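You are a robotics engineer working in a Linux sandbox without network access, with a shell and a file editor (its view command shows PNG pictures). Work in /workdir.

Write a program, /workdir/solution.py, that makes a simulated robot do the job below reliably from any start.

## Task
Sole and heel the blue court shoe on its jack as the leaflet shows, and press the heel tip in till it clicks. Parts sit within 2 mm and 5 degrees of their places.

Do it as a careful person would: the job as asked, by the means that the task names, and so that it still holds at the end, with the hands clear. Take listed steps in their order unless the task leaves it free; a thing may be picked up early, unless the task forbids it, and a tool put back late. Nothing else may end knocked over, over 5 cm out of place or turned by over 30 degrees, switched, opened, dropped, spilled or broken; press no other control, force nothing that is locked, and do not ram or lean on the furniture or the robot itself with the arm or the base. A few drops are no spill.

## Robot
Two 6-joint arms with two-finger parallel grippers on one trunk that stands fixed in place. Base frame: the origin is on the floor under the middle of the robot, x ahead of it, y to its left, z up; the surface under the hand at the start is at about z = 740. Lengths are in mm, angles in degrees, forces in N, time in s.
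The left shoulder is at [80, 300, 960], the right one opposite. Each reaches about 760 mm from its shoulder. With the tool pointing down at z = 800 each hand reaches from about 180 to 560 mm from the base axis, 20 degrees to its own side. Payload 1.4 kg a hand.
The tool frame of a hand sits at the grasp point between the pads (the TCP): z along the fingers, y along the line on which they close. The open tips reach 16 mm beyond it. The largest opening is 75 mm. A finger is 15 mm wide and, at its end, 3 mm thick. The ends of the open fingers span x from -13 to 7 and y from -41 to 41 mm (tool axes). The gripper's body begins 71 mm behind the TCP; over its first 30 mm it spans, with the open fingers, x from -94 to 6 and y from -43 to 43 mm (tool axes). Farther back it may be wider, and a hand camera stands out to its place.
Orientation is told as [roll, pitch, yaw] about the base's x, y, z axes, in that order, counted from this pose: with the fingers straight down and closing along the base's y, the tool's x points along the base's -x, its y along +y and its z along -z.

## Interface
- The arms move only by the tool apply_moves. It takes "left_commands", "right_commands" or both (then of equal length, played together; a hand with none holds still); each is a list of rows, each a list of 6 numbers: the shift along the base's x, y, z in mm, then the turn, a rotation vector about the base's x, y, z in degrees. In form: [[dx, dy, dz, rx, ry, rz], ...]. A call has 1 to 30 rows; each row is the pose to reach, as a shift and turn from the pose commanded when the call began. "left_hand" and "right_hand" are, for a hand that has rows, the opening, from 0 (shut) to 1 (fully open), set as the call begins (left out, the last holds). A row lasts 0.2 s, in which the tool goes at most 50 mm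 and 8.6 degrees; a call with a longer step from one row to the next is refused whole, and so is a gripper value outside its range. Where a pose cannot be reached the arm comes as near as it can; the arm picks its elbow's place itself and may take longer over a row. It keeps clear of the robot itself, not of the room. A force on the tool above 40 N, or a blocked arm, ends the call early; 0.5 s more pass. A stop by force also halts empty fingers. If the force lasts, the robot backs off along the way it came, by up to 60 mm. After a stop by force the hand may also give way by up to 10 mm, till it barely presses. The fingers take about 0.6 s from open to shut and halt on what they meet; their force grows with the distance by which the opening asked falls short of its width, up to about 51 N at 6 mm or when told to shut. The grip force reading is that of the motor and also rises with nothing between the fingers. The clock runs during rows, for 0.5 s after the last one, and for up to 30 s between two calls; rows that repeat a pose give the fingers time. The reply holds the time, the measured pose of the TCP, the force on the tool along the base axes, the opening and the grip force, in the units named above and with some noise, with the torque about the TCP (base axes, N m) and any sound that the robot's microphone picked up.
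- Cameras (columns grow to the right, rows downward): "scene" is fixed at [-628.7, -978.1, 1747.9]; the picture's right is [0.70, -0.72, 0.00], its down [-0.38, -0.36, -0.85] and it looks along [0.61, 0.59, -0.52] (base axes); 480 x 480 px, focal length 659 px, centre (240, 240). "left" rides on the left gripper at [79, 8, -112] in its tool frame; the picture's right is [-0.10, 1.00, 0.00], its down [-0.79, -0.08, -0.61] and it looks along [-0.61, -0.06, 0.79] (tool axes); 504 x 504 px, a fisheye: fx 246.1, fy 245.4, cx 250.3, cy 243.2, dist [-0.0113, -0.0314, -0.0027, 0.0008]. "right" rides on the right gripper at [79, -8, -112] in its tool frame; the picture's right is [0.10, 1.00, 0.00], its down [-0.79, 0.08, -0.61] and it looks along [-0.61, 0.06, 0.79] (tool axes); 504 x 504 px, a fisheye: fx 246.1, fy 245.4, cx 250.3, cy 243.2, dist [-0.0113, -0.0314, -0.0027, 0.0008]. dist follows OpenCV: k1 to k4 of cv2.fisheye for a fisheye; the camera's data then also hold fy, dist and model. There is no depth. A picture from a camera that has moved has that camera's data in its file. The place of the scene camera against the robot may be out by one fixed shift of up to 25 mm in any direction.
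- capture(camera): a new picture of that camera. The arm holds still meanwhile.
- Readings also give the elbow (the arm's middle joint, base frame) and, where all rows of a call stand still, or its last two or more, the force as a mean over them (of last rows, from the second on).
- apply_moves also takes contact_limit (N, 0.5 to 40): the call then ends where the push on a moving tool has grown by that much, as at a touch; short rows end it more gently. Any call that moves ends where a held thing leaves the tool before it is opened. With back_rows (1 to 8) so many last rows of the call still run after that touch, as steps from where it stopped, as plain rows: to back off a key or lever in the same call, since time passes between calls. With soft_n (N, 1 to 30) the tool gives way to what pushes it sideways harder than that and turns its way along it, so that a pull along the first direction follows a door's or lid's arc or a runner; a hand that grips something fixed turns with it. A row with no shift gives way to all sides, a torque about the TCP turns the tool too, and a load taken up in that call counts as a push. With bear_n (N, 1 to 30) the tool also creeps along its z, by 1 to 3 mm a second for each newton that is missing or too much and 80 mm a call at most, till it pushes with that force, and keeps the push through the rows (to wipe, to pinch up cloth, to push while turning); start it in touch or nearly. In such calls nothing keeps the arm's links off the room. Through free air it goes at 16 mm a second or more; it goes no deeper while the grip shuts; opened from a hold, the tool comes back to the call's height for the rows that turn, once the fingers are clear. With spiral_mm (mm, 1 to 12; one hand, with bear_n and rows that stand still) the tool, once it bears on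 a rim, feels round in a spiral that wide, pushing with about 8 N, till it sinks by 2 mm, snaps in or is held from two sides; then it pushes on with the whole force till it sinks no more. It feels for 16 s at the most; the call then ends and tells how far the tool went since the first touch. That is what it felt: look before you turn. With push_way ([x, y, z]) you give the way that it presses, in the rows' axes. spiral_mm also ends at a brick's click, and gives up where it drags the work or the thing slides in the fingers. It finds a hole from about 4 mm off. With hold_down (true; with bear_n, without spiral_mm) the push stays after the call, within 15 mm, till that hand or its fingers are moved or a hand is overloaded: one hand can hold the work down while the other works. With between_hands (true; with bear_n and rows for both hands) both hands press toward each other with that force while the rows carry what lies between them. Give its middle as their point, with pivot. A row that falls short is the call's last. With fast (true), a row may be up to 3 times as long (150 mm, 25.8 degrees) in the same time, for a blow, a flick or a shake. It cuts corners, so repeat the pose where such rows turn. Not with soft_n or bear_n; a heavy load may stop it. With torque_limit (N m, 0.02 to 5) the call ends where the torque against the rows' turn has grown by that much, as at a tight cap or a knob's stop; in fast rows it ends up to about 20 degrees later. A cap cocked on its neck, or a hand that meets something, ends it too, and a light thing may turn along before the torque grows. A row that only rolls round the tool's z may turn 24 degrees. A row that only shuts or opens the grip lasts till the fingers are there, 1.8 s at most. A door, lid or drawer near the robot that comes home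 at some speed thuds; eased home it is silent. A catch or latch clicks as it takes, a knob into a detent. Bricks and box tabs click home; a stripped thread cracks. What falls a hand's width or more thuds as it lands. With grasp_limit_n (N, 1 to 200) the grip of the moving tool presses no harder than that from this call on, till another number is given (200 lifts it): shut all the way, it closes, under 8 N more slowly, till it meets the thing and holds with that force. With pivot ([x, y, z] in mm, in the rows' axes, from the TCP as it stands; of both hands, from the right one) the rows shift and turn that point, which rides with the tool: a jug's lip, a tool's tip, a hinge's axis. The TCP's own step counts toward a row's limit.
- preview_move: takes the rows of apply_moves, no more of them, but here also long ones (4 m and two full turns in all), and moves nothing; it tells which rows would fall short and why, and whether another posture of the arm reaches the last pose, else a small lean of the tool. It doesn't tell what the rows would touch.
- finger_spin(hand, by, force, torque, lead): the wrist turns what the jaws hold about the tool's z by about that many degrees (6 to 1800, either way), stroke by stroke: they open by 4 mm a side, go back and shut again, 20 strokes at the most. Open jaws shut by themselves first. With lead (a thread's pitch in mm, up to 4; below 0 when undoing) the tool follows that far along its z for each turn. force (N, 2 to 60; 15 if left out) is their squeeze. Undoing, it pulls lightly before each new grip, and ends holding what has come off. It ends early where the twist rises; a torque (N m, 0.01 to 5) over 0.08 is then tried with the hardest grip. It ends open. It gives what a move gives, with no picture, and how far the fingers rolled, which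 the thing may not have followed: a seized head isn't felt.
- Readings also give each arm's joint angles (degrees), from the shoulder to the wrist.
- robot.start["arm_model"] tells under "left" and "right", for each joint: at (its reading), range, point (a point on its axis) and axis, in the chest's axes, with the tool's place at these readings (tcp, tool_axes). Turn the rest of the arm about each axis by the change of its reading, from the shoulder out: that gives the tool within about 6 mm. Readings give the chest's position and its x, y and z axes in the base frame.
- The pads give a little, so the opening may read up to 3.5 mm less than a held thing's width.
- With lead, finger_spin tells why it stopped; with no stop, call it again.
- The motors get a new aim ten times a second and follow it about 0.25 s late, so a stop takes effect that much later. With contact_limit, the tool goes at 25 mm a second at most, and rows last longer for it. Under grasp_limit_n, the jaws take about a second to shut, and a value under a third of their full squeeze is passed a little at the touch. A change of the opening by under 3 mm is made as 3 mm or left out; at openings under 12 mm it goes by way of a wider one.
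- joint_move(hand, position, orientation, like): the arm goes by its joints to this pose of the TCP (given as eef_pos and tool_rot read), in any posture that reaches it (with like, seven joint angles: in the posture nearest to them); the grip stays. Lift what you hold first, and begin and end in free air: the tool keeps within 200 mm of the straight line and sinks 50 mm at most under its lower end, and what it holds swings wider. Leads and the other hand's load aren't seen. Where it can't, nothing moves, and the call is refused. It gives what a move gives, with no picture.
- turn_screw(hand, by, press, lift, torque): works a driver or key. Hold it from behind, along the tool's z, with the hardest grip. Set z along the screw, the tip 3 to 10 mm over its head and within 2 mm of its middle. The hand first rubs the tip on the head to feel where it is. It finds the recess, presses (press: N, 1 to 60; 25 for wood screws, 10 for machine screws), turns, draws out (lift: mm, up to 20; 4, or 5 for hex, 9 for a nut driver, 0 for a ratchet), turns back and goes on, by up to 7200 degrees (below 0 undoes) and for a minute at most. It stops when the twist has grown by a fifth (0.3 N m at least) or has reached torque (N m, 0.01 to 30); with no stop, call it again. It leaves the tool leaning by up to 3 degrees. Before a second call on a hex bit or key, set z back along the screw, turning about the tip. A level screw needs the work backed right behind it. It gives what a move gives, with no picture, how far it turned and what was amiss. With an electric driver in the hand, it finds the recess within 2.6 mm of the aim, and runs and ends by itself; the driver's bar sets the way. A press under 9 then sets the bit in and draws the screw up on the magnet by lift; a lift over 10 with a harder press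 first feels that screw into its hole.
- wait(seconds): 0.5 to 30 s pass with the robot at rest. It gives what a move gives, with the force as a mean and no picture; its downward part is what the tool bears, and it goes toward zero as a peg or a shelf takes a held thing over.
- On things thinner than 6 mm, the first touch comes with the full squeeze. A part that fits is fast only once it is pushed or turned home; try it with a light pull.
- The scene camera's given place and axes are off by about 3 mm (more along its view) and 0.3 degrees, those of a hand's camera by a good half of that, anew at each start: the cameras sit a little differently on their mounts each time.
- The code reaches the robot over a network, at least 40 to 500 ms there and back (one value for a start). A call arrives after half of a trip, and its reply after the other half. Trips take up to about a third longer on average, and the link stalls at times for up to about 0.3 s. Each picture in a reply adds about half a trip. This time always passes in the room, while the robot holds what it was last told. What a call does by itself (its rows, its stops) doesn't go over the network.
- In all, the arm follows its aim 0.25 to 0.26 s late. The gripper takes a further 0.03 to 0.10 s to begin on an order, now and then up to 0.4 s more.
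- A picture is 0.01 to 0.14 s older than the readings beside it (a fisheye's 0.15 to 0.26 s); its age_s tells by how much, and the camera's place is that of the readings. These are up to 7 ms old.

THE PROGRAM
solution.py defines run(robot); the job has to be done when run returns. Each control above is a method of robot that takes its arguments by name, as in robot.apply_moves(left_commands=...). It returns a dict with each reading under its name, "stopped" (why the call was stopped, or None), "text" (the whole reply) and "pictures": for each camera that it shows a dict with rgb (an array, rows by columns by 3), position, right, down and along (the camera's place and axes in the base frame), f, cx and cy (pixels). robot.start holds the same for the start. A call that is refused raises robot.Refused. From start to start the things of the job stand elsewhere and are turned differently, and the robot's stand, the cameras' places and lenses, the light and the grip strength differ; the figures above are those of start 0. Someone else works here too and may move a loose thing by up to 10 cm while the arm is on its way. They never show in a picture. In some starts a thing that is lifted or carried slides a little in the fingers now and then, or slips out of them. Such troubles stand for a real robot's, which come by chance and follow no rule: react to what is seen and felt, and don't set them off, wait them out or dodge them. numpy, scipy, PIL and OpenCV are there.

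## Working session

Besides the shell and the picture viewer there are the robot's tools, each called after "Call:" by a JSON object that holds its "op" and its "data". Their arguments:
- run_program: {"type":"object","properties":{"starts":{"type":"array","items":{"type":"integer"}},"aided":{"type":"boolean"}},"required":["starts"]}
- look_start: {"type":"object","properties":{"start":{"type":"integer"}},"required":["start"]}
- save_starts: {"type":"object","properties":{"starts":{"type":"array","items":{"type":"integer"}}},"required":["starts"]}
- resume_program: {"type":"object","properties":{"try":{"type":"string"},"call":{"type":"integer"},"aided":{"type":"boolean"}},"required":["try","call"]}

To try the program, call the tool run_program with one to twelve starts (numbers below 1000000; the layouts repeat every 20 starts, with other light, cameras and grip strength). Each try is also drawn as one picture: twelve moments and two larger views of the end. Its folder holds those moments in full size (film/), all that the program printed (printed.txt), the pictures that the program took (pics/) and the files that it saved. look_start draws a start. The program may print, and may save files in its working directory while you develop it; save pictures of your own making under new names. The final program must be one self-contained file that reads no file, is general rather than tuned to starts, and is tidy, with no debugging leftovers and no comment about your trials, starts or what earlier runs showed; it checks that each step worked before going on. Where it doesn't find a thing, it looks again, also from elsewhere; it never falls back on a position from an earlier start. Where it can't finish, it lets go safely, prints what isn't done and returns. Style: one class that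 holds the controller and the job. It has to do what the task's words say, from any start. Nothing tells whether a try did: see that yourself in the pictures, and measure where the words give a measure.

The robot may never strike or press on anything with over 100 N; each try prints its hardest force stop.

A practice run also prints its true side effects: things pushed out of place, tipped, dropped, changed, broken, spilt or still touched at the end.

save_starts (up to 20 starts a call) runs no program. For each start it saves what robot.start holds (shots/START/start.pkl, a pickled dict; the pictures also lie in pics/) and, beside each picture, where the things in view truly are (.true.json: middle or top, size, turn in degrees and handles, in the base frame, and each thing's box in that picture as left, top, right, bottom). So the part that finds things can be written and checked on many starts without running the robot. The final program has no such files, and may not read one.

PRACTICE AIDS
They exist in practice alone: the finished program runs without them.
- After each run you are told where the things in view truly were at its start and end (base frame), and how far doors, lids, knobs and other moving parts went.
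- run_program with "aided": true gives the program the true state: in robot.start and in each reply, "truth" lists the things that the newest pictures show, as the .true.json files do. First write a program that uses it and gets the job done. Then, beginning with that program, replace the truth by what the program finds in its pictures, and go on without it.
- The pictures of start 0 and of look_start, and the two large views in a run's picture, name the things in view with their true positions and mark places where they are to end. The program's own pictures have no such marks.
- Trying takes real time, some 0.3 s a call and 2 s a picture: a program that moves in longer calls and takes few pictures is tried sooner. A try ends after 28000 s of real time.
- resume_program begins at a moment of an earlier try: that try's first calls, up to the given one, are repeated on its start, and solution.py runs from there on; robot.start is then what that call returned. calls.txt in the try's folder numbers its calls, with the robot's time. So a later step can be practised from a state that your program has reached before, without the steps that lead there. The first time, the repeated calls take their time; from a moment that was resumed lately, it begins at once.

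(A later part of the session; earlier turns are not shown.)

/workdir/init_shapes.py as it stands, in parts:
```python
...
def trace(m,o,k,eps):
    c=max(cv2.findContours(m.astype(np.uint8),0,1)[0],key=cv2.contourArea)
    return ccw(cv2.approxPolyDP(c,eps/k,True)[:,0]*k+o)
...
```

```bash
cd /workdir && cat > tr.sh <<'E'
#!/bin/bash
# tr.sh RUN from to [grep -v pattern]
awk -v a=$2 -v b=$3 '$1>=a && $1<=b' runs/$1/trace.txt | grep -vE "${4:-XXXX}" | sed -E 's/ [a-z]{3}! [0-9.]+\/[0-9]+//g; s/ \| in / in /; s/\.0 / /g; s/\.0\]/]/g; s/-0([] ])/0\1/g; s/  +/ /g' | cut -c1-170
E
chmod +x tr.sh; for s in 43 44 45 48 54 55 58; do n=$(grep -E " PRESS " runs/018_start$s/trace.txt | head -1 | cut -d' ' -f1); echo "== $s $(grep 'PICK tip' runs/018_start$s/trace.txt | tail -1)"; ./tr.sh 018_start$s $n $((n+11)) "fingers|RELEASE|ADVANCE|travel|anchor|CLEAR|RETREAT|END"; done
```

```text
== 43 344 PICK tip right way [0.34 0.00 -0.94] close [0.00 1.00 0.00] at [-5 0 49] width 34.9
406 look r tip 0.87/67 in [-0.1 0.4 1.5] [-2 0 0] off [0.3 0.9 8.6 0.3 1 8.8] r[0.6 -0.6 0.1] | T [516 -80 893] t1 h0
406 PRESS right
407 push [495.9 -75 912.3] F [0 0 5] 33.5
408 push [495.5 -74.6 908.9] F [-1 0 11] 33.5
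409 push [495.4 -75.1 907.2] F [-1 0 15] 33.5
410 REPLY ['heard: snap', 'stopped in row 2 (right hand): the force on the tool passed its limit at 40 N (the reading']
410 push [496.3 -73.3 904.8] F [1 1 2] 33.5
411 push [496.3 -73.8 904.7] F [2 1 2] 33.5
413 slide r [0 0 35] miss [-0.9 -0.9 -3.5] F [-1 0 1]
414 look l sho 0.76/36 tip 0.93/50 | at [505 -74 890] t0 h1 off [0.4 0.4 0.6 0.4 0.5 0.6] r[-0.8 -0.2 0.2] | T [516 -80 884] t0 h0
415 look r tip 0.81/71 | at [505 -74 890] t0 h1 off [0.5 0.6 0.6 0.5 0.6 0.7] r[-0.7 -0.2 0.2] | T [516 -80 884] t0 h0
== 44 440 PICK tip left way [0.64 0.00 -0.77] close [0.00 1.00 0.00] at [-5 0 51] width 34.9
475 look r tip 0.77/49 in [-1.4 0.2 1.2] [0 0 0] off [0.4 -0.2 8.8 0.4 -0.2 8.9] r[-0.5 -0.5 0.2] | T [617 69 893] t0 h-1
475 PRESS left
476 push [613.1 81.4 909.9] F [1 -1 6] 33.6
477 push [611.1 80.2 907] F [-2 2 10] 33.6
478 REPLY ['heard: snap', 'stopped in row 3 (left hand): the arm was blocked; the commanded pose is now the measured ']
478 push [613.4 79.7 905] F [-1 0 1] 33.6
479 push [613.5 80.5 904.6] F [-1 0 2] 33.6
481 slide l [0 0 35] miss [-3 1.4 -4.2] F [-4 1 0]
482 look l tip 0.83/66 | at [624 80 890] t0 h1 off [-0.1 0 0.4 -0.1 0.1 0.4] r[0.1 0 0.5] | T [616 70 884] t1 h0
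483 look r tip 0.82/47 | at [624 80 890] t0 h1 off [0 -0.1 0.6 0 0 0.6] r[-0.2 0 0.2] | T [616 70 884] t1 h0
== 45 446 PICK tip right way [0.26 0.00 -0.97] close [0.00 1.00 0.00] at [-6 0 49] width 34.9
537 look r tip 0.90/69 in [-2.5 -0.2 0.5] [-1 13 -1] off [1.1 0 4.6 0.7 -0.2 8.2] r[-1 -12.9 -0.7] | T [466 -30 891] t0 h0
537 PRESS right
538 push [455.6 -33 910] F [2 2 7] 33.5
539 push [454.3 -31.7 908.1] F [-1 -1 10] 33.5
540 push [454 -31.4 906.4] F [1 0 16] 33.5
541 REPLY ['heard: snap']
541 push [454.1 -32.3 901.6] F [0 -1 17] 33.5
542 push [455.1 -32 904.3] F [-2 -2 -1] 33.5
544 slide r [0 0 35] miss [0.8 -2 -1] F [-3 -2 -2]
545 look l sho 0.73/14 tip 0.88/52 | at [465 -33 890] t1 h-1 off [-0.2 0 0.5 -0.2 0 0.8] r[-0.5 -1 -0.1] | T [466 -30 884] t0 h0
546 look r tip 0.77/72 | at [465 -33 890] t1 h-1 off [-0.1 -0.4 0.5 -0.1 -0.5 0.7] r[-0.5 -0.8 -0.4] | T [466 -30 884] t0 h0
== 48 516 PICK tip right way [0.46 0.00 -0.89] close [0.00 1.00 0.00] at [-5 0 50] width 34.9
547 look r tip 0.75/59 in [1.4 0.1 -1.8] [1 0 0] off [0.6 0.5 8.4 0.6 0.5 8.4] r[0.5 0 0.1] | T [517 -30 893] t0 h0
547 PRESS right
548 push [520.4 -34.7 914.2] F [0 0 5] 33.5
549 push [519.6 -34.4 908.9] F [3 1 11] 33.5
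550 push [517.6 -34.1 907] F [0 0 14] 33.5
551 REPLY ['heard: snap']
551 push [517.9 -35.9 901.1] F [1 1 17] 33.5
552 push [519.9 -32.3 906.4] F [2 1 4] 33.5
554 slide r [0 0 35] miss [0.4 -0.2 -0.2] F [-3 -1 0]
555 look l sho 0.78/77 tip 0.86/47 | at [532 -34 890] t0 h-1 off [0.2 0.3 0.1 0.2 0.4 0.2] r[0.4 -0.5 0.1] | T [516 -30 884] t0 h0
556 look r tip 0.88/67 | at [532 -34 890] t0 h-1 off [0.1 0.3 0.1 0.1 0.3 0.1] r[0.4 0 0.1] | T [516 -30 884] t0 h0
== 54 330 PICK tip left way [0.26 0.00 -0.97] close [0.00 1.00 0.00] at [-6 0 49] width 34.9
374 look r sho 0.75/93 tip 0.69/65 in [2 0.4 0.9] [0 1 0] off [0.5 -0.2 8.6 0.5 -0.2 8.8] r[0.1 -0.6 0] | T [516 120 893] t1 h0
374 PRESS left
375 push [499.9 123.5 912] F [-3 2 4] 33.5
376 push [499.6 123.2 907.5] F [0 -1 10] 33.5
377 push [499.3 123.6 906.2] F [-1 0 13] 33.5
378 REPLY ['heard: snap']
378 push [498.1 123.5 900.6] F [-2 1 16] 33.5
379 push [500.1 122.2 904] F [-2 1 1] 33.5
381 slide l [0 0 35] miss [1.4 1.2 0.7] F [-3 2 0]
382 look l tip 0.77/73 | at [510 122 890] t1 h0 off [0.3 0.2 0.5 0.3 0.3 0.7] r[-0.6 -0.7 0.4] | T [516 120 884] t0 h0
383 look r sho 0.75/93 tip 0.75/33 | at [510 122 890] t0 h0 off [0.3 0.5 0 0.3 0.5 0] r[0.6 0.1 0.2] | T [516 120 884] t0 h0
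== 55 425 PICK tip left way [0.50 0.00 -0.87] close [0.00 1.00 0.00] at [-5 0 50] width 34.9
573 look r tip 0.72/55 in [2 0.1 -1.4] [0 0 0] off [0.7 -0.3 8.6 0.7 -0.3 8.7] r[-0.4 -0.6 0.2] | T [566 120 892] t1 h0
573 PRESS left
574 push [568.3 108.1 913.5] F [0 0 6] 33.7
575 push [567.7 108.7 909.1] F [-1 1 13] 33.7
576 push [566.5 107.7 907.6] F [-1 0 17] 33.7
577 REPLY ['heard: snap']
577 push [564.9 108.1 902.8] F [-1 0 20] 33.7
578 push [568.3 107.8 905.5] F [-1 0 2] 33.7
580 slide l [0 0 35] miss [1.3 0.2 -2.3] F [-3 2 0]
581 look l tip 0.85/69 | at [581 107 890] t1 h-2 off [0.1 0 0.6 0.1 -0.1 0.8] r[0.7 -1 -0.5] | T [566 120 884] t0 h0
582 look r tip 0.84/48 | at [581 107 891] t1 h-2 off [0.1 -0.2 0.7 0.1 -0.3 0.9] r[0.2 -0.9 -0.5] | T [566 120 884] t0 h0
== 58 435 PICK tip right way [0.71 0.00 -0.71] close [0.00 1.00 0.00] at [-5 0 51] width 34.9
578 look r sho 0.56/14 tip 0.81/64 in [0.1 0 1.9] [0 0 0] off [0.2 0.2 8.6 0.2 0.1 8.8] r[-0.3 -0.6 -0.4] | T [617 -29 893] t0 h0
578 PRESS right
579 push [603.1 -26.7 907.7] F [1 1 4] 33.5
580 push [601.5 -25.2 903.9] F [1 1 10] 33.5
581 REPLY ['stopped in row 3 (right hand): the arm was blocked; the commanded pose is now the measured']
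581 push [603.3 -24.1 907] F [-1 0 3] 33.5
582 REPLY ['heard: snap', 'stopped in row 7 (right hand): the arm was blocked; the commanded pose is now the measured']
582 push [603.6 -24.5 902.4] F [-3 -1 3] 33.5
583 push [603.5 -25 901.9] F [-3 -1 2] 33.5
585 slide r [0 0 35] miss [-3.5 0.5 1.2] F [2 1 1]
586 look l tip 0.75/58 | at [616 -25 890] t1 h-1 off [0.3 -0.2 0.3 0.3 -0.5 0.2] r[-0.9 0.5 -1.1] | T [616 -30 884] t1 h0
587 look r tip 0.89/64 | at [616 -25 890] t1 h-1 off [0.3 0 0.4 0.3 -0.2 0.3] r[-0.4 0.1 -0.9] | T [616 -30 884] t1 h0
```

```bash
cd /workdir && grep -E "PICK|FIT|MISHAP|PUT_ASIDE|SET_DOWN|MOUNT" runs/018_start56/trace.txt | awk '/MOUNT tip/{p=1} p' | cut -c1-110 | head -12; n=$(grep "does not sit" runs/018_start56/trace.txt | head -1 | cut -d' ' -f1); ./tr.sh 018_start56 $((n-22)) $((n+26))
```

```text
386 MOUNT tip clock 562.3 real 1817
395 PICK tip right way [-0.42 0.00 -0.91] close [-0.00 -1.00 0.00] at [-9 -0 50] width 34.9
408 FIT tip holder
439 MISHAP the tip does not sit in its holder
447 FIT tip holder
467 MISHAP the tip does not sit in its holder
473 FIT tip holder
489 MISHAP the tip does not sit in its holder
498 FIT tip holder
523 MISHAP the tip does not sit in its holder
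531 FIT tip holder
549 MISHAP the tip does not sit in its holder
417 glide r [-0.4 0.1 -0.7]
418 look r sho 0.88/58 tip 0.88/60 in [0.5 -0.3 -2.8] [0 2 0] | T [349 -189 778] t3 h-60
419 slide r [0.4 -0.3 -7.1] miss [0.8 -0.1 3.4] F [0 -1 6]
420 look r sho 0.78/20 tip 0.79/60 in [0.7 -0.4 -3] [-1 2 0] | T [348 -188 774] t3 h-60
421 slide r [0.3 0.1 -10.1] miss [-0.4 0.8 9.9] F [-1 0 10]
422 look r sho 0.85/21 tip 0.82/60 in [0.8 -0.5 -3.2] [-1 2 0] | T [348 -188 774] t3 h-60
423 slide r [0 0 9] miss [0.4 0.7 -1.5] F [0 -1 -2]
424 look r sho 0.72/47 tip 0.87/60 in [0.9 -0.4 -3.5] [-1 2 0] | T [350 -187 781] t3 h-60
425 glide r [-2.8 -0.7 -2]
426 glide r [-0.3 0.6 -0.7]
427 glide r [0.9 1 0.5]
428 glide r [-0.3 0.2 -0.8]
429 look r sho 0.88/58 tip 0.94/60 in [1 -0.4 -3.7] [-1 2 0] | T [349 -189 778] t2 h-59
430 slide r [0.6 -0.3 -6.9] miss [0.4 0.3 2.8] F [0 0 3]
431 look r sho 0.84/20 tip 0.87/60 in [1.1 -0.4 -3.9] [-1 2 0] | T [349 -188 774] t3 h-60
432 slide r [-0.2 -0.5 -9.7] miss [0.7 0.1 9.4] F [-1 1 8]
433 look r sho 0.88/20 tip 0.90/60 in [1.2 -0.4 -4.1] [-1 2 0] | T [350 -188 774] t3 h-60
434 slide r [-0.3 -0.5 -10.8] miss [0.8 0.8 10.6] F [-1 -1 10]
435 look r sho 0.86/20 tip 0.87/60 in [1.3 -0.4 -4.2] [-1 2 0] | T [350 -188 774] t3 h-60
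436 slide r [-0.3 -1 -13.6] miss [0.7 0.9 13.4] F [-2 0 12]
437 look r sho 0.87/20 tip 0.91/60 in [1.3 -0.4 -4.3] [-1 2 0] | T [350 -188 774] t3 h-60
438 slide r [-0.4 -1.1 -18.3] miss [0.6 1.8 18.1] F [-1 -1 16]
439 look r sho 0.82/21 tip 0.88/60 in [1.4 -0.4 -4.5] [-1 2 0] | T [350 -188 774] t3 h-60
439 MISHAP the tip does not sit in its holder
439 RETREAT
440 slide r [0 0 45] miss [1.7 0.5 -1.8] F [0 0 -1]
440 FIND_IN_HAND tip
441 travel l [427 -133 820] miss [42 197 143] 0.5s
442 look l sho 0.71/35 in [1.4 -0.4 -4.5] [-1 2 0] | T [353 -187 817] t3 h-60
443 travel l [283 -92 923] miss [188 155 41] 0.6s
444 look l sho 0.69/179 in [1.4 -0.4 -4.5] [-1 2 0] | T [353 -187 817] t3 h-60
445 look r sho 0.66/26 tip 0.93/60 in [1.4 -0.4 -4.5] [-1 2 0] | T [353 -187 817] t3 h-60
445 identify tip score 0.86/60 at [342 -185 818] t1 h-62 0.7s
446 look r sho 0.70/21 tip 0.92/60 in [2 -0.4 -5.7] [-1 2 -1] | T [353 -187 817] t3 h-60
446 ADVANCE tip
447 travel l [340 300 970] miss [186 154 25] 0.0s
447 FIT tip holder
448 travel r [340 -190 825] miss [0 0 -4] 0.0s
449 look r tip 0.91/59 in [2 -0.4 -5.8] [-1 2 -1] | T [344 -191 799] t4 h-118
450 glide r [-1.3 0.2 -3.4]
451 travel l [433 -124 905] miss [294 482 153] 0.5s
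452 look r tip 0.88/59 in [2 -0.4 -5.8] [-1 2 -1] | T [343 -192 789] t4 h-119
453 slide r [1.5 0 -3.4] miss [-0.3 -0.4 -1.9] F [0 -1 0]
454 look r tip 0.90/59 in [2.1 -0.5 -5.8] [-1 2 -1] | T [344 -191 784] t4 h-119
454 THREAD tip
455 glide r [-0.8 -0.4 -1.2]
456 glide r [-0.8 -0.2 -0.6]
457 glide r [-2.5 -0.7 -2.7]
458 glide r [0.3 0.1 0.5]
459 look r tip 0.94/60 in [2.1 -0.5 -5.9] [-1 2 -1] | T [345 -192 781] t3 h-119
460 slide r [-0.2 0.1 -8.2] miss [1.1 0.1 1.1] F [1 0 4]
461 look r tip 0.92/59 in [2.1 -0.4 -5.9] [-1 2 0] | T [346 -190 774] t3 h-119
462 slide r [-0.7 -0.1 -9.4] miss [0.7 1 8.9] F [-3 -1 11]
463 look r tip 0.92/59 in [2.1 -0.4 -5.9] [-1 2 0] | T [346 -190 774] t3 h-119
464 slide r [-1 -1.1 -12] miss [1.3 1.6 12] F [-2 -2 13]
465 look r tip 0.92/59 in [2.1 -0.4 -6] [-1 2 0] | T [346 -190 774] t3 h-119
```

```bash
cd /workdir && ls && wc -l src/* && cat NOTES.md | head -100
```

```text
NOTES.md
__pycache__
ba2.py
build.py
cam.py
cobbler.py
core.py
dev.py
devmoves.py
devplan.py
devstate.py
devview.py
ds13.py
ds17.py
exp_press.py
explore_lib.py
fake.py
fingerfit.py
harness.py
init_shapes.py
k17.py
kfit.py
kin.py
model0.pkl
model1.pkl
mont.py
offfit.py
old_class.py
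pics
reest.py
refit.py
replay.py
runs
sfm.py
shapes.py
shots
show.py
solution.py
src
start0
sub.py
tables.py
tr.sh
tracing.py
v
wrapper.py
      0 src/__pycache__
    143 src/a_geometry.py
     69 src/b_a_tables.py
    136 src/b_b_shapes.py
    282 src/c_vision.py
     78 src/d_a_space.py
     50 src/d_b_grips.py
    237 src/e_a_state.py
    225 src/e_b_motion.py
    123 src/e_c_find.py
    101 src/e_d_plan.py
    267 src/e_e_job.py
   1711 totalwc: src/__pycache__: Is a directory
```

```bash
cd /workdir && cat src/e_e_job.py
```

```text
    # ------------------------------------------------------------ picking up and putting down

    def close_on(self, name, hand, grip, width, way):
        """Bring the fingers round a part from this side, guided by the hand's camera, and shut them."""
        def goal(back=0):
            return frame(way * back) @ self.pose(name) @ grip

        def miss():
            now, wanted = (carry(T, 13 * Z) for T in (inverse(self.pose(name)) @ self.pose(hand), grip))
            off = now - wanted - Z * (arch(now[0]) - arch(wanted[0])) * (name in BENT)
            return np.abs(off / [2, 2, GRIPS[name][1]]).max()

        self.glide(hand, goal(25), way)
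        self.inspect(name)
        self.set_fingers(hand, width + 11)
        self.glide(hand, goal(10), way)
        self.inspect(name)
        for _ in range(3):
            self.settle(hand, goal, miss, way)
            self.inspect(name)
            if miss() < 1.4:
                break
        if miss() > 2.2:
            raise RuntimeError('the fingers do not get round the %s' % name)
        self.set_fingers(hand, 0)
        if abs(self.opening[hand] + 1.5 - width) > 5:
            self.set_fingers(hand, width + 11)
            raise RuntimeError('the fingers missed the %s' % name)

    def pick(self, name, hand, grip, width):
        """Take a part from where it lies, or from the other hand, and check that it came along."""
        giver, T = self.holder_of.get(name), self.pose(name) @ grip
        way = -T[:3, 2] if giver else rise(T)
        self.attempts.append((hand, T))
        self.travel(hand, frame(way * 45) @ T, 75)
        self.inspect(name)
        try:
            self.close_on(name, hand, grip, width, way)
        except RuntimeError:
            self.back_off(hand, way * 45)
            raise
        self.hand_over(name, hand)
        self.width = self.opening[hand]
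        self.loosen(name, [1.5, 1.5, .5], [1.5, 1.5, 3])
        self.expect(name, inverse(grip), [99, .7, 99], [99, 99, 3], hand)
        if giver:
            self.set_fingers(giver, self.opening[giver] + 12)
            self.back_off(giver, -50 * self.pose(giver)[:3, 2])
        else:
            self.back_off(hand, way * 35)
        self.inspect(name)

    def fetch(self, name):
        hand, k = self.choose_pick(name)
        grip, width = HOLDS[name].poses[k], HOLDS[name].widths[k]
        floor, _ = self.finger_gaps(name, self.pose(name), Record(poses=grip, widths=width))
        self.park(OTHER[hand])
        self.pick(name, hand, frame(self.pose(name)[2, :3] * max(0, -floor - .3)) @ grip, width)

    def release(self, name):
        hand = self.holder_of[name]
        self.hand_over(name, None)
        self.set_fingers(hand, self.opening[hand] + 11)
        self.loosen(name, [1, 1, 4], 2.5)
        self.back_off(hand, 35 * Z)

    def set_down(self, name, pose):
        hand = self.holder_of[name]
        self.travel(hand, frame(40 * Z) @ pose @ inverse(self.poses[name]))
        for lift in (20, 7):
            self.inspect(name)
            self.glide(hand, frame(lift * Z) @ pose @ inverse(self.poses[name]))
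        self.slide(hand, frame(-3 * Z) @ pose @ inverse(self.poses[name]), 3)
        self.release(name)
        self.inspect(name)
        self.rest_level(name)

    def pass_on(self, name):
        """Take the held part a step further: to the shoe, else to a stop, else to the other hand."""
        hand, grips, targets = self.holder_of[name], HOLDS[name], self.targets(name)
        held = Record(poses=inverse(self.poses[name])[None], widths=np.array([self.width + 1.5]))
        costs = self.onward(hand, name, held, targets, 2)[:, 0]
        self.park(OTHER[hand])
        if np.isfinite(costs.min()):
            target = targets[costs.argmin()]
            return self.fit(name, target.base, target.seat) if target.base else self.set_down(name, target.pose)
        later = self.onward(OTHER[hand], name, grips, targets).min(0)
        cost, pose, k = self.meeting(name, hand, held.poses[0], held.widths[0], later)
        if np.isinf(cost):
            return self.put_aside(name)
        self.travel(hand, pose @ held.poses[0])
        self.inspect(name)
        return self.pick(name, OTHER[hand], grips.poses[k], grips.widths[k])

    def put_aside(self, name):
        """Lay a held part on a free spot of the board or the bench, whichever way up it is held."""
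        hand, draw, n = self.holder_of[name], self.random.uniform, 4000
        T = turn(Z, draw(-90, 90, n)) @ turn(Y, draw(-50, 20, n)) @ DOWN
        points = carry(T @ self.poses[name], MESH[name].points[::9])
        spots = carry(self.pose('shoe'), np.c_[draw(-170, -20, n), draw(80, 290, n) * SIDE[hand], np.zeros(n)]) * [1, 1, 0]
        T[:, :3, 3] = spots - points.mean(1) * [1, 1, 0] + np.outer(TABLE + 22 - points[..., 2].min(1), Z)
        q = arm_joints(hand, T)
        i = np.flatnonzero(self.room(hand, q) > 4)[:600]
        self.travel(hand, frame(25 * Z) @ T[i[(self.clearance(hand, q[i]) - tilt(T[i] @ self.poses[name]) / 30).argmax()]])
        self.back_off(hand, -Z * self.distance(carry(self.pose(name), MESH[name].points), BOXES).min())
        self.release(name)
        raise RuntimeError('the %s had to be laid aside' % name)

    # ------------------------------------------------------------ fitting

    def offsets(self, name, base='shoe', seat=np.eye(4)):
        """Where a part's guide points lie against their places."""
        points = guide_points(name)
        return carry(inverse(self.pose(base)) @ self.pose(name), points) - carry(seat, points)

    def in_place(self, name):
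        off, angle = self.offsets(name), np.linalg.norm(rotation_vector(inverse(self.pose('shoe')) @ self.pose(name)))
        return np.linalg.norm(off[:, :2], axis=1).max() < 1.7 and -2.5 < off[:, 2].max() < 1.9 and angle < 4

    def overhang(self, name):
        """How far the fingertips stand out under the part that they hold."""
        tips = carry(inverse(self.poses[name]), finger_points(self.width))
        return FACES[name][0] - (tips[:, 2] - arch(tips[:, 0])).min()

    def thread(self, name, lift, goal, offsets):
        """Line a held part up just above the post, pins or hole that it meets at this lift, and lower it on."""
        def miss():
            off = offsets() - hover
            return max(np.linalg.norm(off[:, :2], axis=1).max() / .6, abs(off[:, 2].mean()) / 1.6)

        hand = self.holder_of[name]
        for attempt in range(5):
            hover = carry(turn(Z, 120 * attempt), [.8 * (attempt > 1), 0, lift + 2.5])
            for _ in range(3):
                self.settle(hand, lambda: goal(hover), miss)
                self.inspect(name)
                if miss() < 1.4:
                    break
            if miss() > 4:
                break
            for depth in (8, 15):
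                self.slide(hand, goal(hover - depth * Z), 2.5)
                self.loosen(name, .3, 1)
                self.inspect(name)
                if offsets()[:, 2].max() < max(lift - min(3, lift / 3), self.overhang(name) + 1):
                    return
            self.back_off(hand, 9 * Z)
            self.inspect(name)
        raise RuntimeError('the %s does not go on' % name)

    def fit(self, name, base, seat):
        """Thread the held part on the shoe (or the tip into its holder) and let go of it on its seat."""
        def goal(shift):
            return self.pose(base) @ frame(shift) @ seat @ inverse(self.poses[name])

        def offsets():
            return self.offsets(name, base, seat)

        hand, lifts = self.holder_of[name], GUIDES[name][1]
        self.attempts.append((hand, goal(0 * Z)))
        self.travel(hand, goal((lifts[0] + 25) * Z))
        self.inspect(name)
        self.glide(hand, goal((lifts[0] + 14) * Z))
        self.watch(name, base, [goal(0 * Z), goal(max(45, lifts[0] + 25) * Z)])
        self.inspect(name)
        for lift in lifts:
            self.slide(hand, goal((lift + 7) * Z))
            self.inspect(name)
            self.thread(name, lift, goal, offsets)
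        if (name, base) == ('tip', 'shoe'):
            self.press(hand)
        else:
            for depth in (2, 5, 10):
                self.slide(hand, goal(-depth * Z), 4)
                self.inspect(name)
                if offsets()[:, 2].max() < max(2.5, self.overhang(name) + 3.5):
                    break
            if base == 'holder' and offsets()[:, 2].max() > 5:
                raise RuntimeError('the tip does not sit in its holder')
        self.release(name)
        self.expect(name, seat, [1, 1, 2], [2, 2, 5], base)
        self.inspect(name)
        if base == 'shoe' and not self.in_place(name):
            raise RuntimeError('the %s does not seem to sit right' % name)

    def press(self, hand):
        """Push the held tip down, harder step by step, till it clicks; a leaning hand pushes a little forward, too."""
        q = self.q[hand]
        T, points, axes = arm_chain(hand, q)
        reach = carry(T, 13 * Z) - points
        way = -Z + unit(reach[4] * [1, 1, 0]) * np.clip(np.linalg.norm(reach[4, :2]) / 230 - .3, 0, .22)
        give = np.cross(axes, reach) @ way / STIFFNESS
        for force in (6, 12, 17, 21, 25, 30):
            self.send(hand, [q + give * force] * 3)
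            if self.clicked:
                break
        self.send(hand, np.linspace(self.aim[hand], self.q[hand], 5)[1:])
        self.loosen('tip', 1, 4)
        if not self.clicked:
            raise RuntimeError('the tip has not clicked')

    # ------------------------------------------------------------ the job

    def retreat(self):
        """Lift any hand that is close to something."""
        for hand in SIDE:
            if self.free_space(*self.arm(hand)) < 15:
                self.back_off(hand, 45 * Z)

    def advance(self, name):
        """Do what a part needs next. Tells whether it needed nothing more."""
        if name in self.holder_of:
            self.pass_on(name)
        elif self.in_place(name) and (self.clicked or name != 'tip'):
            return True
        elif self.clicked:
            raise RuntimeError('the tip has clicked but is not seen in its place')
        else:
            self.fetch(name)
        return False

    def mount(self, name):
        """Get a part to its place, starting afresh after each mishap. Tells whether it is there."""
        sure, self.attempts = name in self.poses and name != 'tip', []
        for _ in range(20):
            if self.reply['clock'] > PATIENCE:
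                break
            try:
                if not sure:
                    self.retreat()
                    if name in self.holder_of:
                        self.find_in_hand(name)
                    elif not self.find(name):
                        print('The %s is nowhere to be seen.' % name)
                        return False
                sure = True
                if self.advance(name):
                    self.expect(name, np.eye(4), .5, .5, 'shoe')
                    self.done.append(name)
                    return True
            except (RuntimeError, self.robot.Refused) as mishap:
                print('Trying again: %s.' % mishap)
                sure = False
        return False

    def clear_hands(self):
        """Lay down what is still held and take both hands away from the work."""
        for step in [self.retreat] + [partial(self.put_aside, name) for name in self.holder_of] + [partial(self.park, hand) for hand in SIDE] * 2:
            try:
                step()
            except (RuntimeError, self.robot.Refused) as mishap:
                print('While clearing away: %s.' % mishap)

    def work(self):
        try:
            self.survey()
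            all(self.mount(name) for name in PARTS)
        except (RuntimeError, self.robot.Refused) as mishap:
            print('Stopping: %s.' % mishap)
        self.clear_hands()
        left = [name for name in PARTS if name not in self.done]
        print('Not done: %s.' % ', '.join(left) if left else 'The shoe is soled and heeled, and the tip has clicked home.')


def run(robot):
    Cobbler(robot).work()
```

```bash
cd /workdir && cat src/e_b_motion.py
```

```text
    # ------------------------------------------------------------ keeping clear

    def obstacles(self):
        return {**self.fixtures, **{name: T for name, T in self.poses.items() if name not in self.holder_of}}

    def distance(self, points, names):
        return np.min([box_distance(name, T, points) for name, T in self.obstacles().items() if name in names], 0)

    def riding(self, hand):
        """Balls that ride on the tool: gripper, camera, fingers and what is held."""
        held = [carry(self.poses[name], MESH[name].points[::12]) for name, holder in self.holder_of.items() if holder == hand]
        points = np.vstack([finger_points(self.opening[hand])] + held)
        return np.vstack([hand_balls(hand), np.c_[points, np.zeros(len(points))]])

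    def arm(self, hand, T=None):
        """The balls that fill an arm as it stands, or as it would stand at a tool pose."""
        return arm_balls(hand, arm_joints(hand, self.pose(hand) if T is None else T), self.riding(hand))

    def free_space(self, centres, radii):
        """The least distance between an arm's balls and the things."""
        return (self.distance(centres, BOXES) - radii).min(-1)

    def clearance(self, hand, q):
        """The least distance between the arm and anything else, for each row of true joint angles."""
        balls = arm_balls(hand, q, self.riding(hand))
        return np.minimum(self.free_space(*balls), arm_gap(balls, self.arm(OTHER[hand])) - 8)

    def room(self, hand, q):
        """Degrees left to the nearest joint limit, for true joint angles."""
        return np.minimum(joint_room(q) + 1, joint_room(q + self.q[hand] - self.true_joints(hand)))

    def route(self, hand, goal):
        """Corners of a path in true joint angles that keeps clear of everything, or None."""
        ends = np.array([self.true_joints(hand), goal])
        tight = self.clearance(hand, ends) - 3

        def free(a, b):
            path = np.linspace(a, b, 22)
            need = (tight + 35 * np.linalg.norm(path[..., None, :] - ends, axis=-1)).min(-1)
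            return (self.clearance(hand, path) > np.minimum(need, 22)).all(0)

        def length(*corners):
            return sum(np.linalg.norm(b - a, axis=-1) for a, b in zip(corners, corners[1:]))

        if free(*ends):
            return [goal]
        lifted = arm_joints(hand, frame(np.outer([40, 80, 130], Z))[:, None] @ arm_chain(hand, ends)[0]).reshape(-1, 6)
        for scatter in (.15, .3, .45, .6):
            via = ends[0] + (goal - ends[0]) * self.random.uniform(0, 1, (300, 1))
            via = np.r_[lifted, via + scatter * (self.random.normal(size=(300, 6)) * [.6, 1, 1, 1, 1, 1] - [0, 1, 0, 0, 0, 0])]
            via = via[(self.room(hand, via) > 2) & (self.clearance(hand, via) > 25)]
            via = via[np.argsort(length(ends[0], via, goal))[:45]]
            if len(via):
                first, last = (free(end + 0 * via, via) for end in ends)
                if (first & last).any():
                    return [via[first & last][0], goal]
                for a, b in sorted(product(via[first], via[last]), key=lambda ab: length(ends[0], *ab, goal))[:40]:
                    if free(a, b):
                        return [a, b, goal]
        return None

    # ------------------------------------------------------------ moving

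    def readings_for(self, hand, T):
        """The joint readings at which the tool truly has this pose."""
        error, _, base = self.errors(hand, arm_joints(hand, T))
        return arm_joints(hand, inverse(base) @ T) - error

    def send(self, hand, aims, opening=None):
        """Command the arm through these joint angles, with more rows where a step is too long. Tells whether all ran."""
        corners, aims = [self.aim[hand]] + list(np.clip(aims, JOINT_LOW - JOINT_SPARE, JOINT_HIGH + JOINT_SPARE)), []
        for a, b in zip(corners, corners[1:]):
            T = arm_chain(hand, np.linspace(a, b, 9))[0]
            steps = max(np.linalg.norm(np.diff(T[:, :3, 3], axis=0), axis=1).max() / 40,
                        np.linalg.norm(rotation_vector(T[1:] @ inverse(T[:-1])), axis=1).max() / 7.5)
            aims += list(np.linspace(a, b, int(8 * steps) + 2)[1:])
        fingers = {} if opening is None else {hand + '_hand': float(np.clip(opening / 75, 0, 1))}
        for i in range(0, len(aims), 30):
            before, T = arm_chain(hand, self.aim[hand])[0], arm_chain(hand, np.array(aims[i:i + 30]))[0]
            rows = np.c_[T[:, :3, 3] - before[:3, 3], rotation_vector(T @ inverse(before))].tolist()
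            reply = self.robot.apply_moves(**{hand + '_commands': rows}, **fingers)
            self.aim[hand] = aims[i:i + 30][-1]
            self.note(reply)
            if reply['stopped']:
                self.aim[hand], self.trust[hand] = self.q[hand], 0
                self.adrift.add(hand)
                break
        self.check_grip()
        return not reply['stopped']

    def anchor(self, hand):
        """After a stop the commanded pose is not known exactly; make it the one that is read."""
        position, orientation, like = (self.reply[hand + key] for key in ('_eef_pos', '_tool_rot', '_joint angles'))
        with suppress(self.robot.Refused):
            reply = self.robot.joint_move(hand=hand, position=position, orientation=orientation, like=like)
            self.aim[hand] = self.q[hand]
            self.adrift.discard(hand)
            self.note(reply)

    def check_grip(self):
        for name, hand in list(self.holder_of.items()):
            if self.opening[hand] < self.width - 7:
                self.hand_over(name, None)
                raise RuntimeError('the %s has left the fingers' % name)

    def set_fingers(self, hand, opening):
        self.send(hand, [self.aim[hand]] * 2, opening)

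    def try_travel(self, hand, goal, opening=None):
        """Go to a tool pose by a free way. Tells whether there was one."""
        if hand in self.adrift and self.free_space(*self.arm(hand)) > 10:
            self.anchor(hand)
        corners = self.route(hand, arm_joints(hand, goal))
        if corners is None:
            return False
        self.bias[hand], self.trust[hand] = np.zeros(6), 0
        if not self.send(hand, np.repeat([self.readings_for(hand, arm_chain(hand, q)[0]) for q in corners], 2, 0), opening):
            raise RuntimeError('the %s arm was stopped on its way' % hand)
        return True

    def travel(self, hand, goal, opening=None):
        if not self.try_travel(hand, goal, opening):
            raise RuntimeError('the %s hand finds no free way' % hand)

    def park(self, hand):
        goal = frame([340, 300 * SIDE[hand], 970]) @ turn(Y, -20) @ DOWN
        if np.linalg.norm(self.pose(hand)[:3, 3] - goal[:3, 3]) > 30:
            self.try_travel(hand, goal, None if hand in self.holder_of.values() else 75)

    def slide(self, hand, goal, step=6):
        """Go straight to a nearby pose, with each joint's aim ahead of it by what its friction takes."""
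        start = self.pose(hand)
        twist = twist_of(inverse(start) @ goal)
        shares = np.linspace(0, 1, int(np.linalg.norm(twist[:3]) / step) + 2)[1:-1]
        path = [self.readings_for(hand, T) for T in [start @ screw(twist * share) for share in shares] + [goal]]
        lead = DRAG * np.clip((path[-1] - self.q[hand]) / (.15 * DEG), -1, 1) + self.bias[hand] * (goal[2, 3] < start[2, 3])
        self.send(hand, [q + lead for q in path + path[-1:]])

    def back_off(self, hand, way):
        self.slide(hand, frame(way) @ self.pose(hand), 8)

    def glide(self, hand, goal, way=Z):
        """Hop back and come in on a pose so that every joint arrives moving, and learn by how much it misses."""
        q, top = (self.readings_for(hand, frame(way * lift) @ goal) for lift in (0, 8))
        side = np.where(np.abs(top - q) > .25 * DEG, np.sign(top - q), -1)
        top = q + side * np.maximum(np.abs(top - q), .25 * DEG)
        aims = [top + side * FRICTION * 1.2] * 2 + [q + (top - q) * share - side * DRAG for share in (.8, .6, .4, .2, 0, 0, 0)]
        if self.send(hand, np.array(aims) + self.bias[hand]):
            self.trust[hand] += 1
            self.bias[hand] = np.clip(self.bias[hand] + (q - self.q[hand]) / min(self.trust[hand] + .5, 3.5), -2 * DEG, 2 * DEG)

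    def settle(self, hand, goal, miss, way=Z):
        """Glide to the pose that goal() gives till miss() is under 1, asking a little less each time."""
        for k in range(10):
            self.glide(hand, goal(), way)
            if miss() < 1 + .06 * k:
                break

    # ------------------------------------------------------------ looking

    def look(self, hand, loose=None):
        """Take a picture and update all that is near. Tells whether the loose thing, which may have moved, was seen."""
        view, seen = prepare(self.robot.capture(camera=hand)['pictures'][hand]), False
        self.stage(view, hand)
        for name in sorted(self.poses, key=lambda name: (name == loose, name != 'shoe', -len(MESH[name].points))):
            if name == loose or np.linalg.norm(self.middle(name) - view.pose[:3, 3]) < 320:
                self.loosen(name, .03, .02)
                seen = self.observe(view, hand, name, name == loose).good and name == loose
        self.views = self.views[-5:] + [view]
        return seen

    def inspect(self, name, hands=SIDE):
        """Look at a part with the cameras that are near it; one of them has to see it."""
        near = [hand for hand in hands if np.linalg.norm(self.pose(hand)[:3, 3] - self.middle(name)) < 230]
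        if not any([self.look(hand, name) for hand in near]):
            raise RuntimeError('the %s is not seen where it was' % name)

    def viewpoints(self, hand, target, way, distance, count=1):
        """Tool poses from which the hand's camera sees the target along about this way, the best first."""
        n, draw = 10000, self.random.uniform
        T = turn(Z, draw(-120, 120, n)) @ turn(Y, draw(-70, 35, n)) @ turn(X, draw(-35, 35, n)) @ DOWN
        up, aside, far = draw(-.05, .6, n), draw(-.4, .4, n), distance * draw(.8, 1.9, n)
        ray = (T[:, :3, :3] @ unit(np.c_[-np.tan(up), aside, np.ones(n)])[..., None])[..., 0]
        T[:, :3, 3] = target - ray * far[:, None] - carry(T, CAMERA[hand][:3, 3])
        q = arm_joints(hand, T)
        cost = ((np.arccos(np.clip(ray @ unit(np.asarray(way, float)), -1, 1)) / (14 * DEG)) ** 2 + (5 * np.log(far / distance)) ** 2
                + ((up - .22) / .3) ** 2 + (aside / .3) ** 2 + np.abs(q - self.q[hand]).sum(1) * .5)
        order, good = np.argsort(cost), []
        order = order[self.room(hand, q[order]) > 3]
        for batch in np.array_split(order, len(order) // 150 + 1):
            sight = target - ray[batch, None] * np.linspace(40, far[batch] - 20, 8).T[..., None]
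            free = (ball_distance(sight, *self.arm(OTHER[hand])) > 5) & (self.distance(sight, ('shoe', 'leaflet')) > 2)
            good += list(T[batch[free.all(1) & (self.clearance(hand, q[batch]) > 24)]]) if len(batch) else []
            if len(good) >= count:
                break
        return good[:count]

    def view(self, hand, target, way, distance):
        """Look at a point from about this way. Tells whether the hand could get there."""
        reached = any(self.try_travel(hand, T, 75) for T in self.viewpoints(hand, np.asarray(target, float), way, distance, 3))
        if reached:
            self.look(hand)
        return reached

    def information(self, hand, T, name):
        """What a picture from this tool pose would tell about a thing's twist."""
        self.stage(self.lens, hand, T)
        edge = outline(self.lens, name, MESH[name], self.pose(name))
        A = (edge.normals[:, None] @ edge.slope)[:, 0]
        return A.T @ (A * edge.weight[:, None])

    def watch(self, name, base, sweep):
        """Bring the free hand's camera to where it best sees a held part meet its base, clear of the other's sweep."""
        holder = self.holder_of[name]
        hand, things = OTHER[holder], (name, base)
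        known = [self.information(holder, self.pose(holder), thing) + np.linalg.inv(doubt_about(thing, np.eye(4), 1, 1))
                 for thing in things]
        poses = [T for ahead, down in ((0, .4), (.5, .5), (0, 1), (.7, 1.2), (-.4, .7), (1, .3))
                 for T in self.viewpoints(hand, self.middle(name), [ahead, -SIDE[hand], -down], 130 + size_of(name) / 4, 2)
                 if all(arm_gap(self.arm(hand, T), self.arm(holder, pose)) > 18 for pose in sweep)]
        slopes = np.vstack([np.c_[np.eye(3), -skew(p)] for p in guide_points(name)])
        poses.sort(key=lambda T: sum(np.trace(slopes @ np.linalg.solve(before + self.information(hand, T, thing), slopes.T))
                                     for before, thing in zip(known, things)))
        return any(self.try_travel(hand, T, 75) for T in poses[:4])
```

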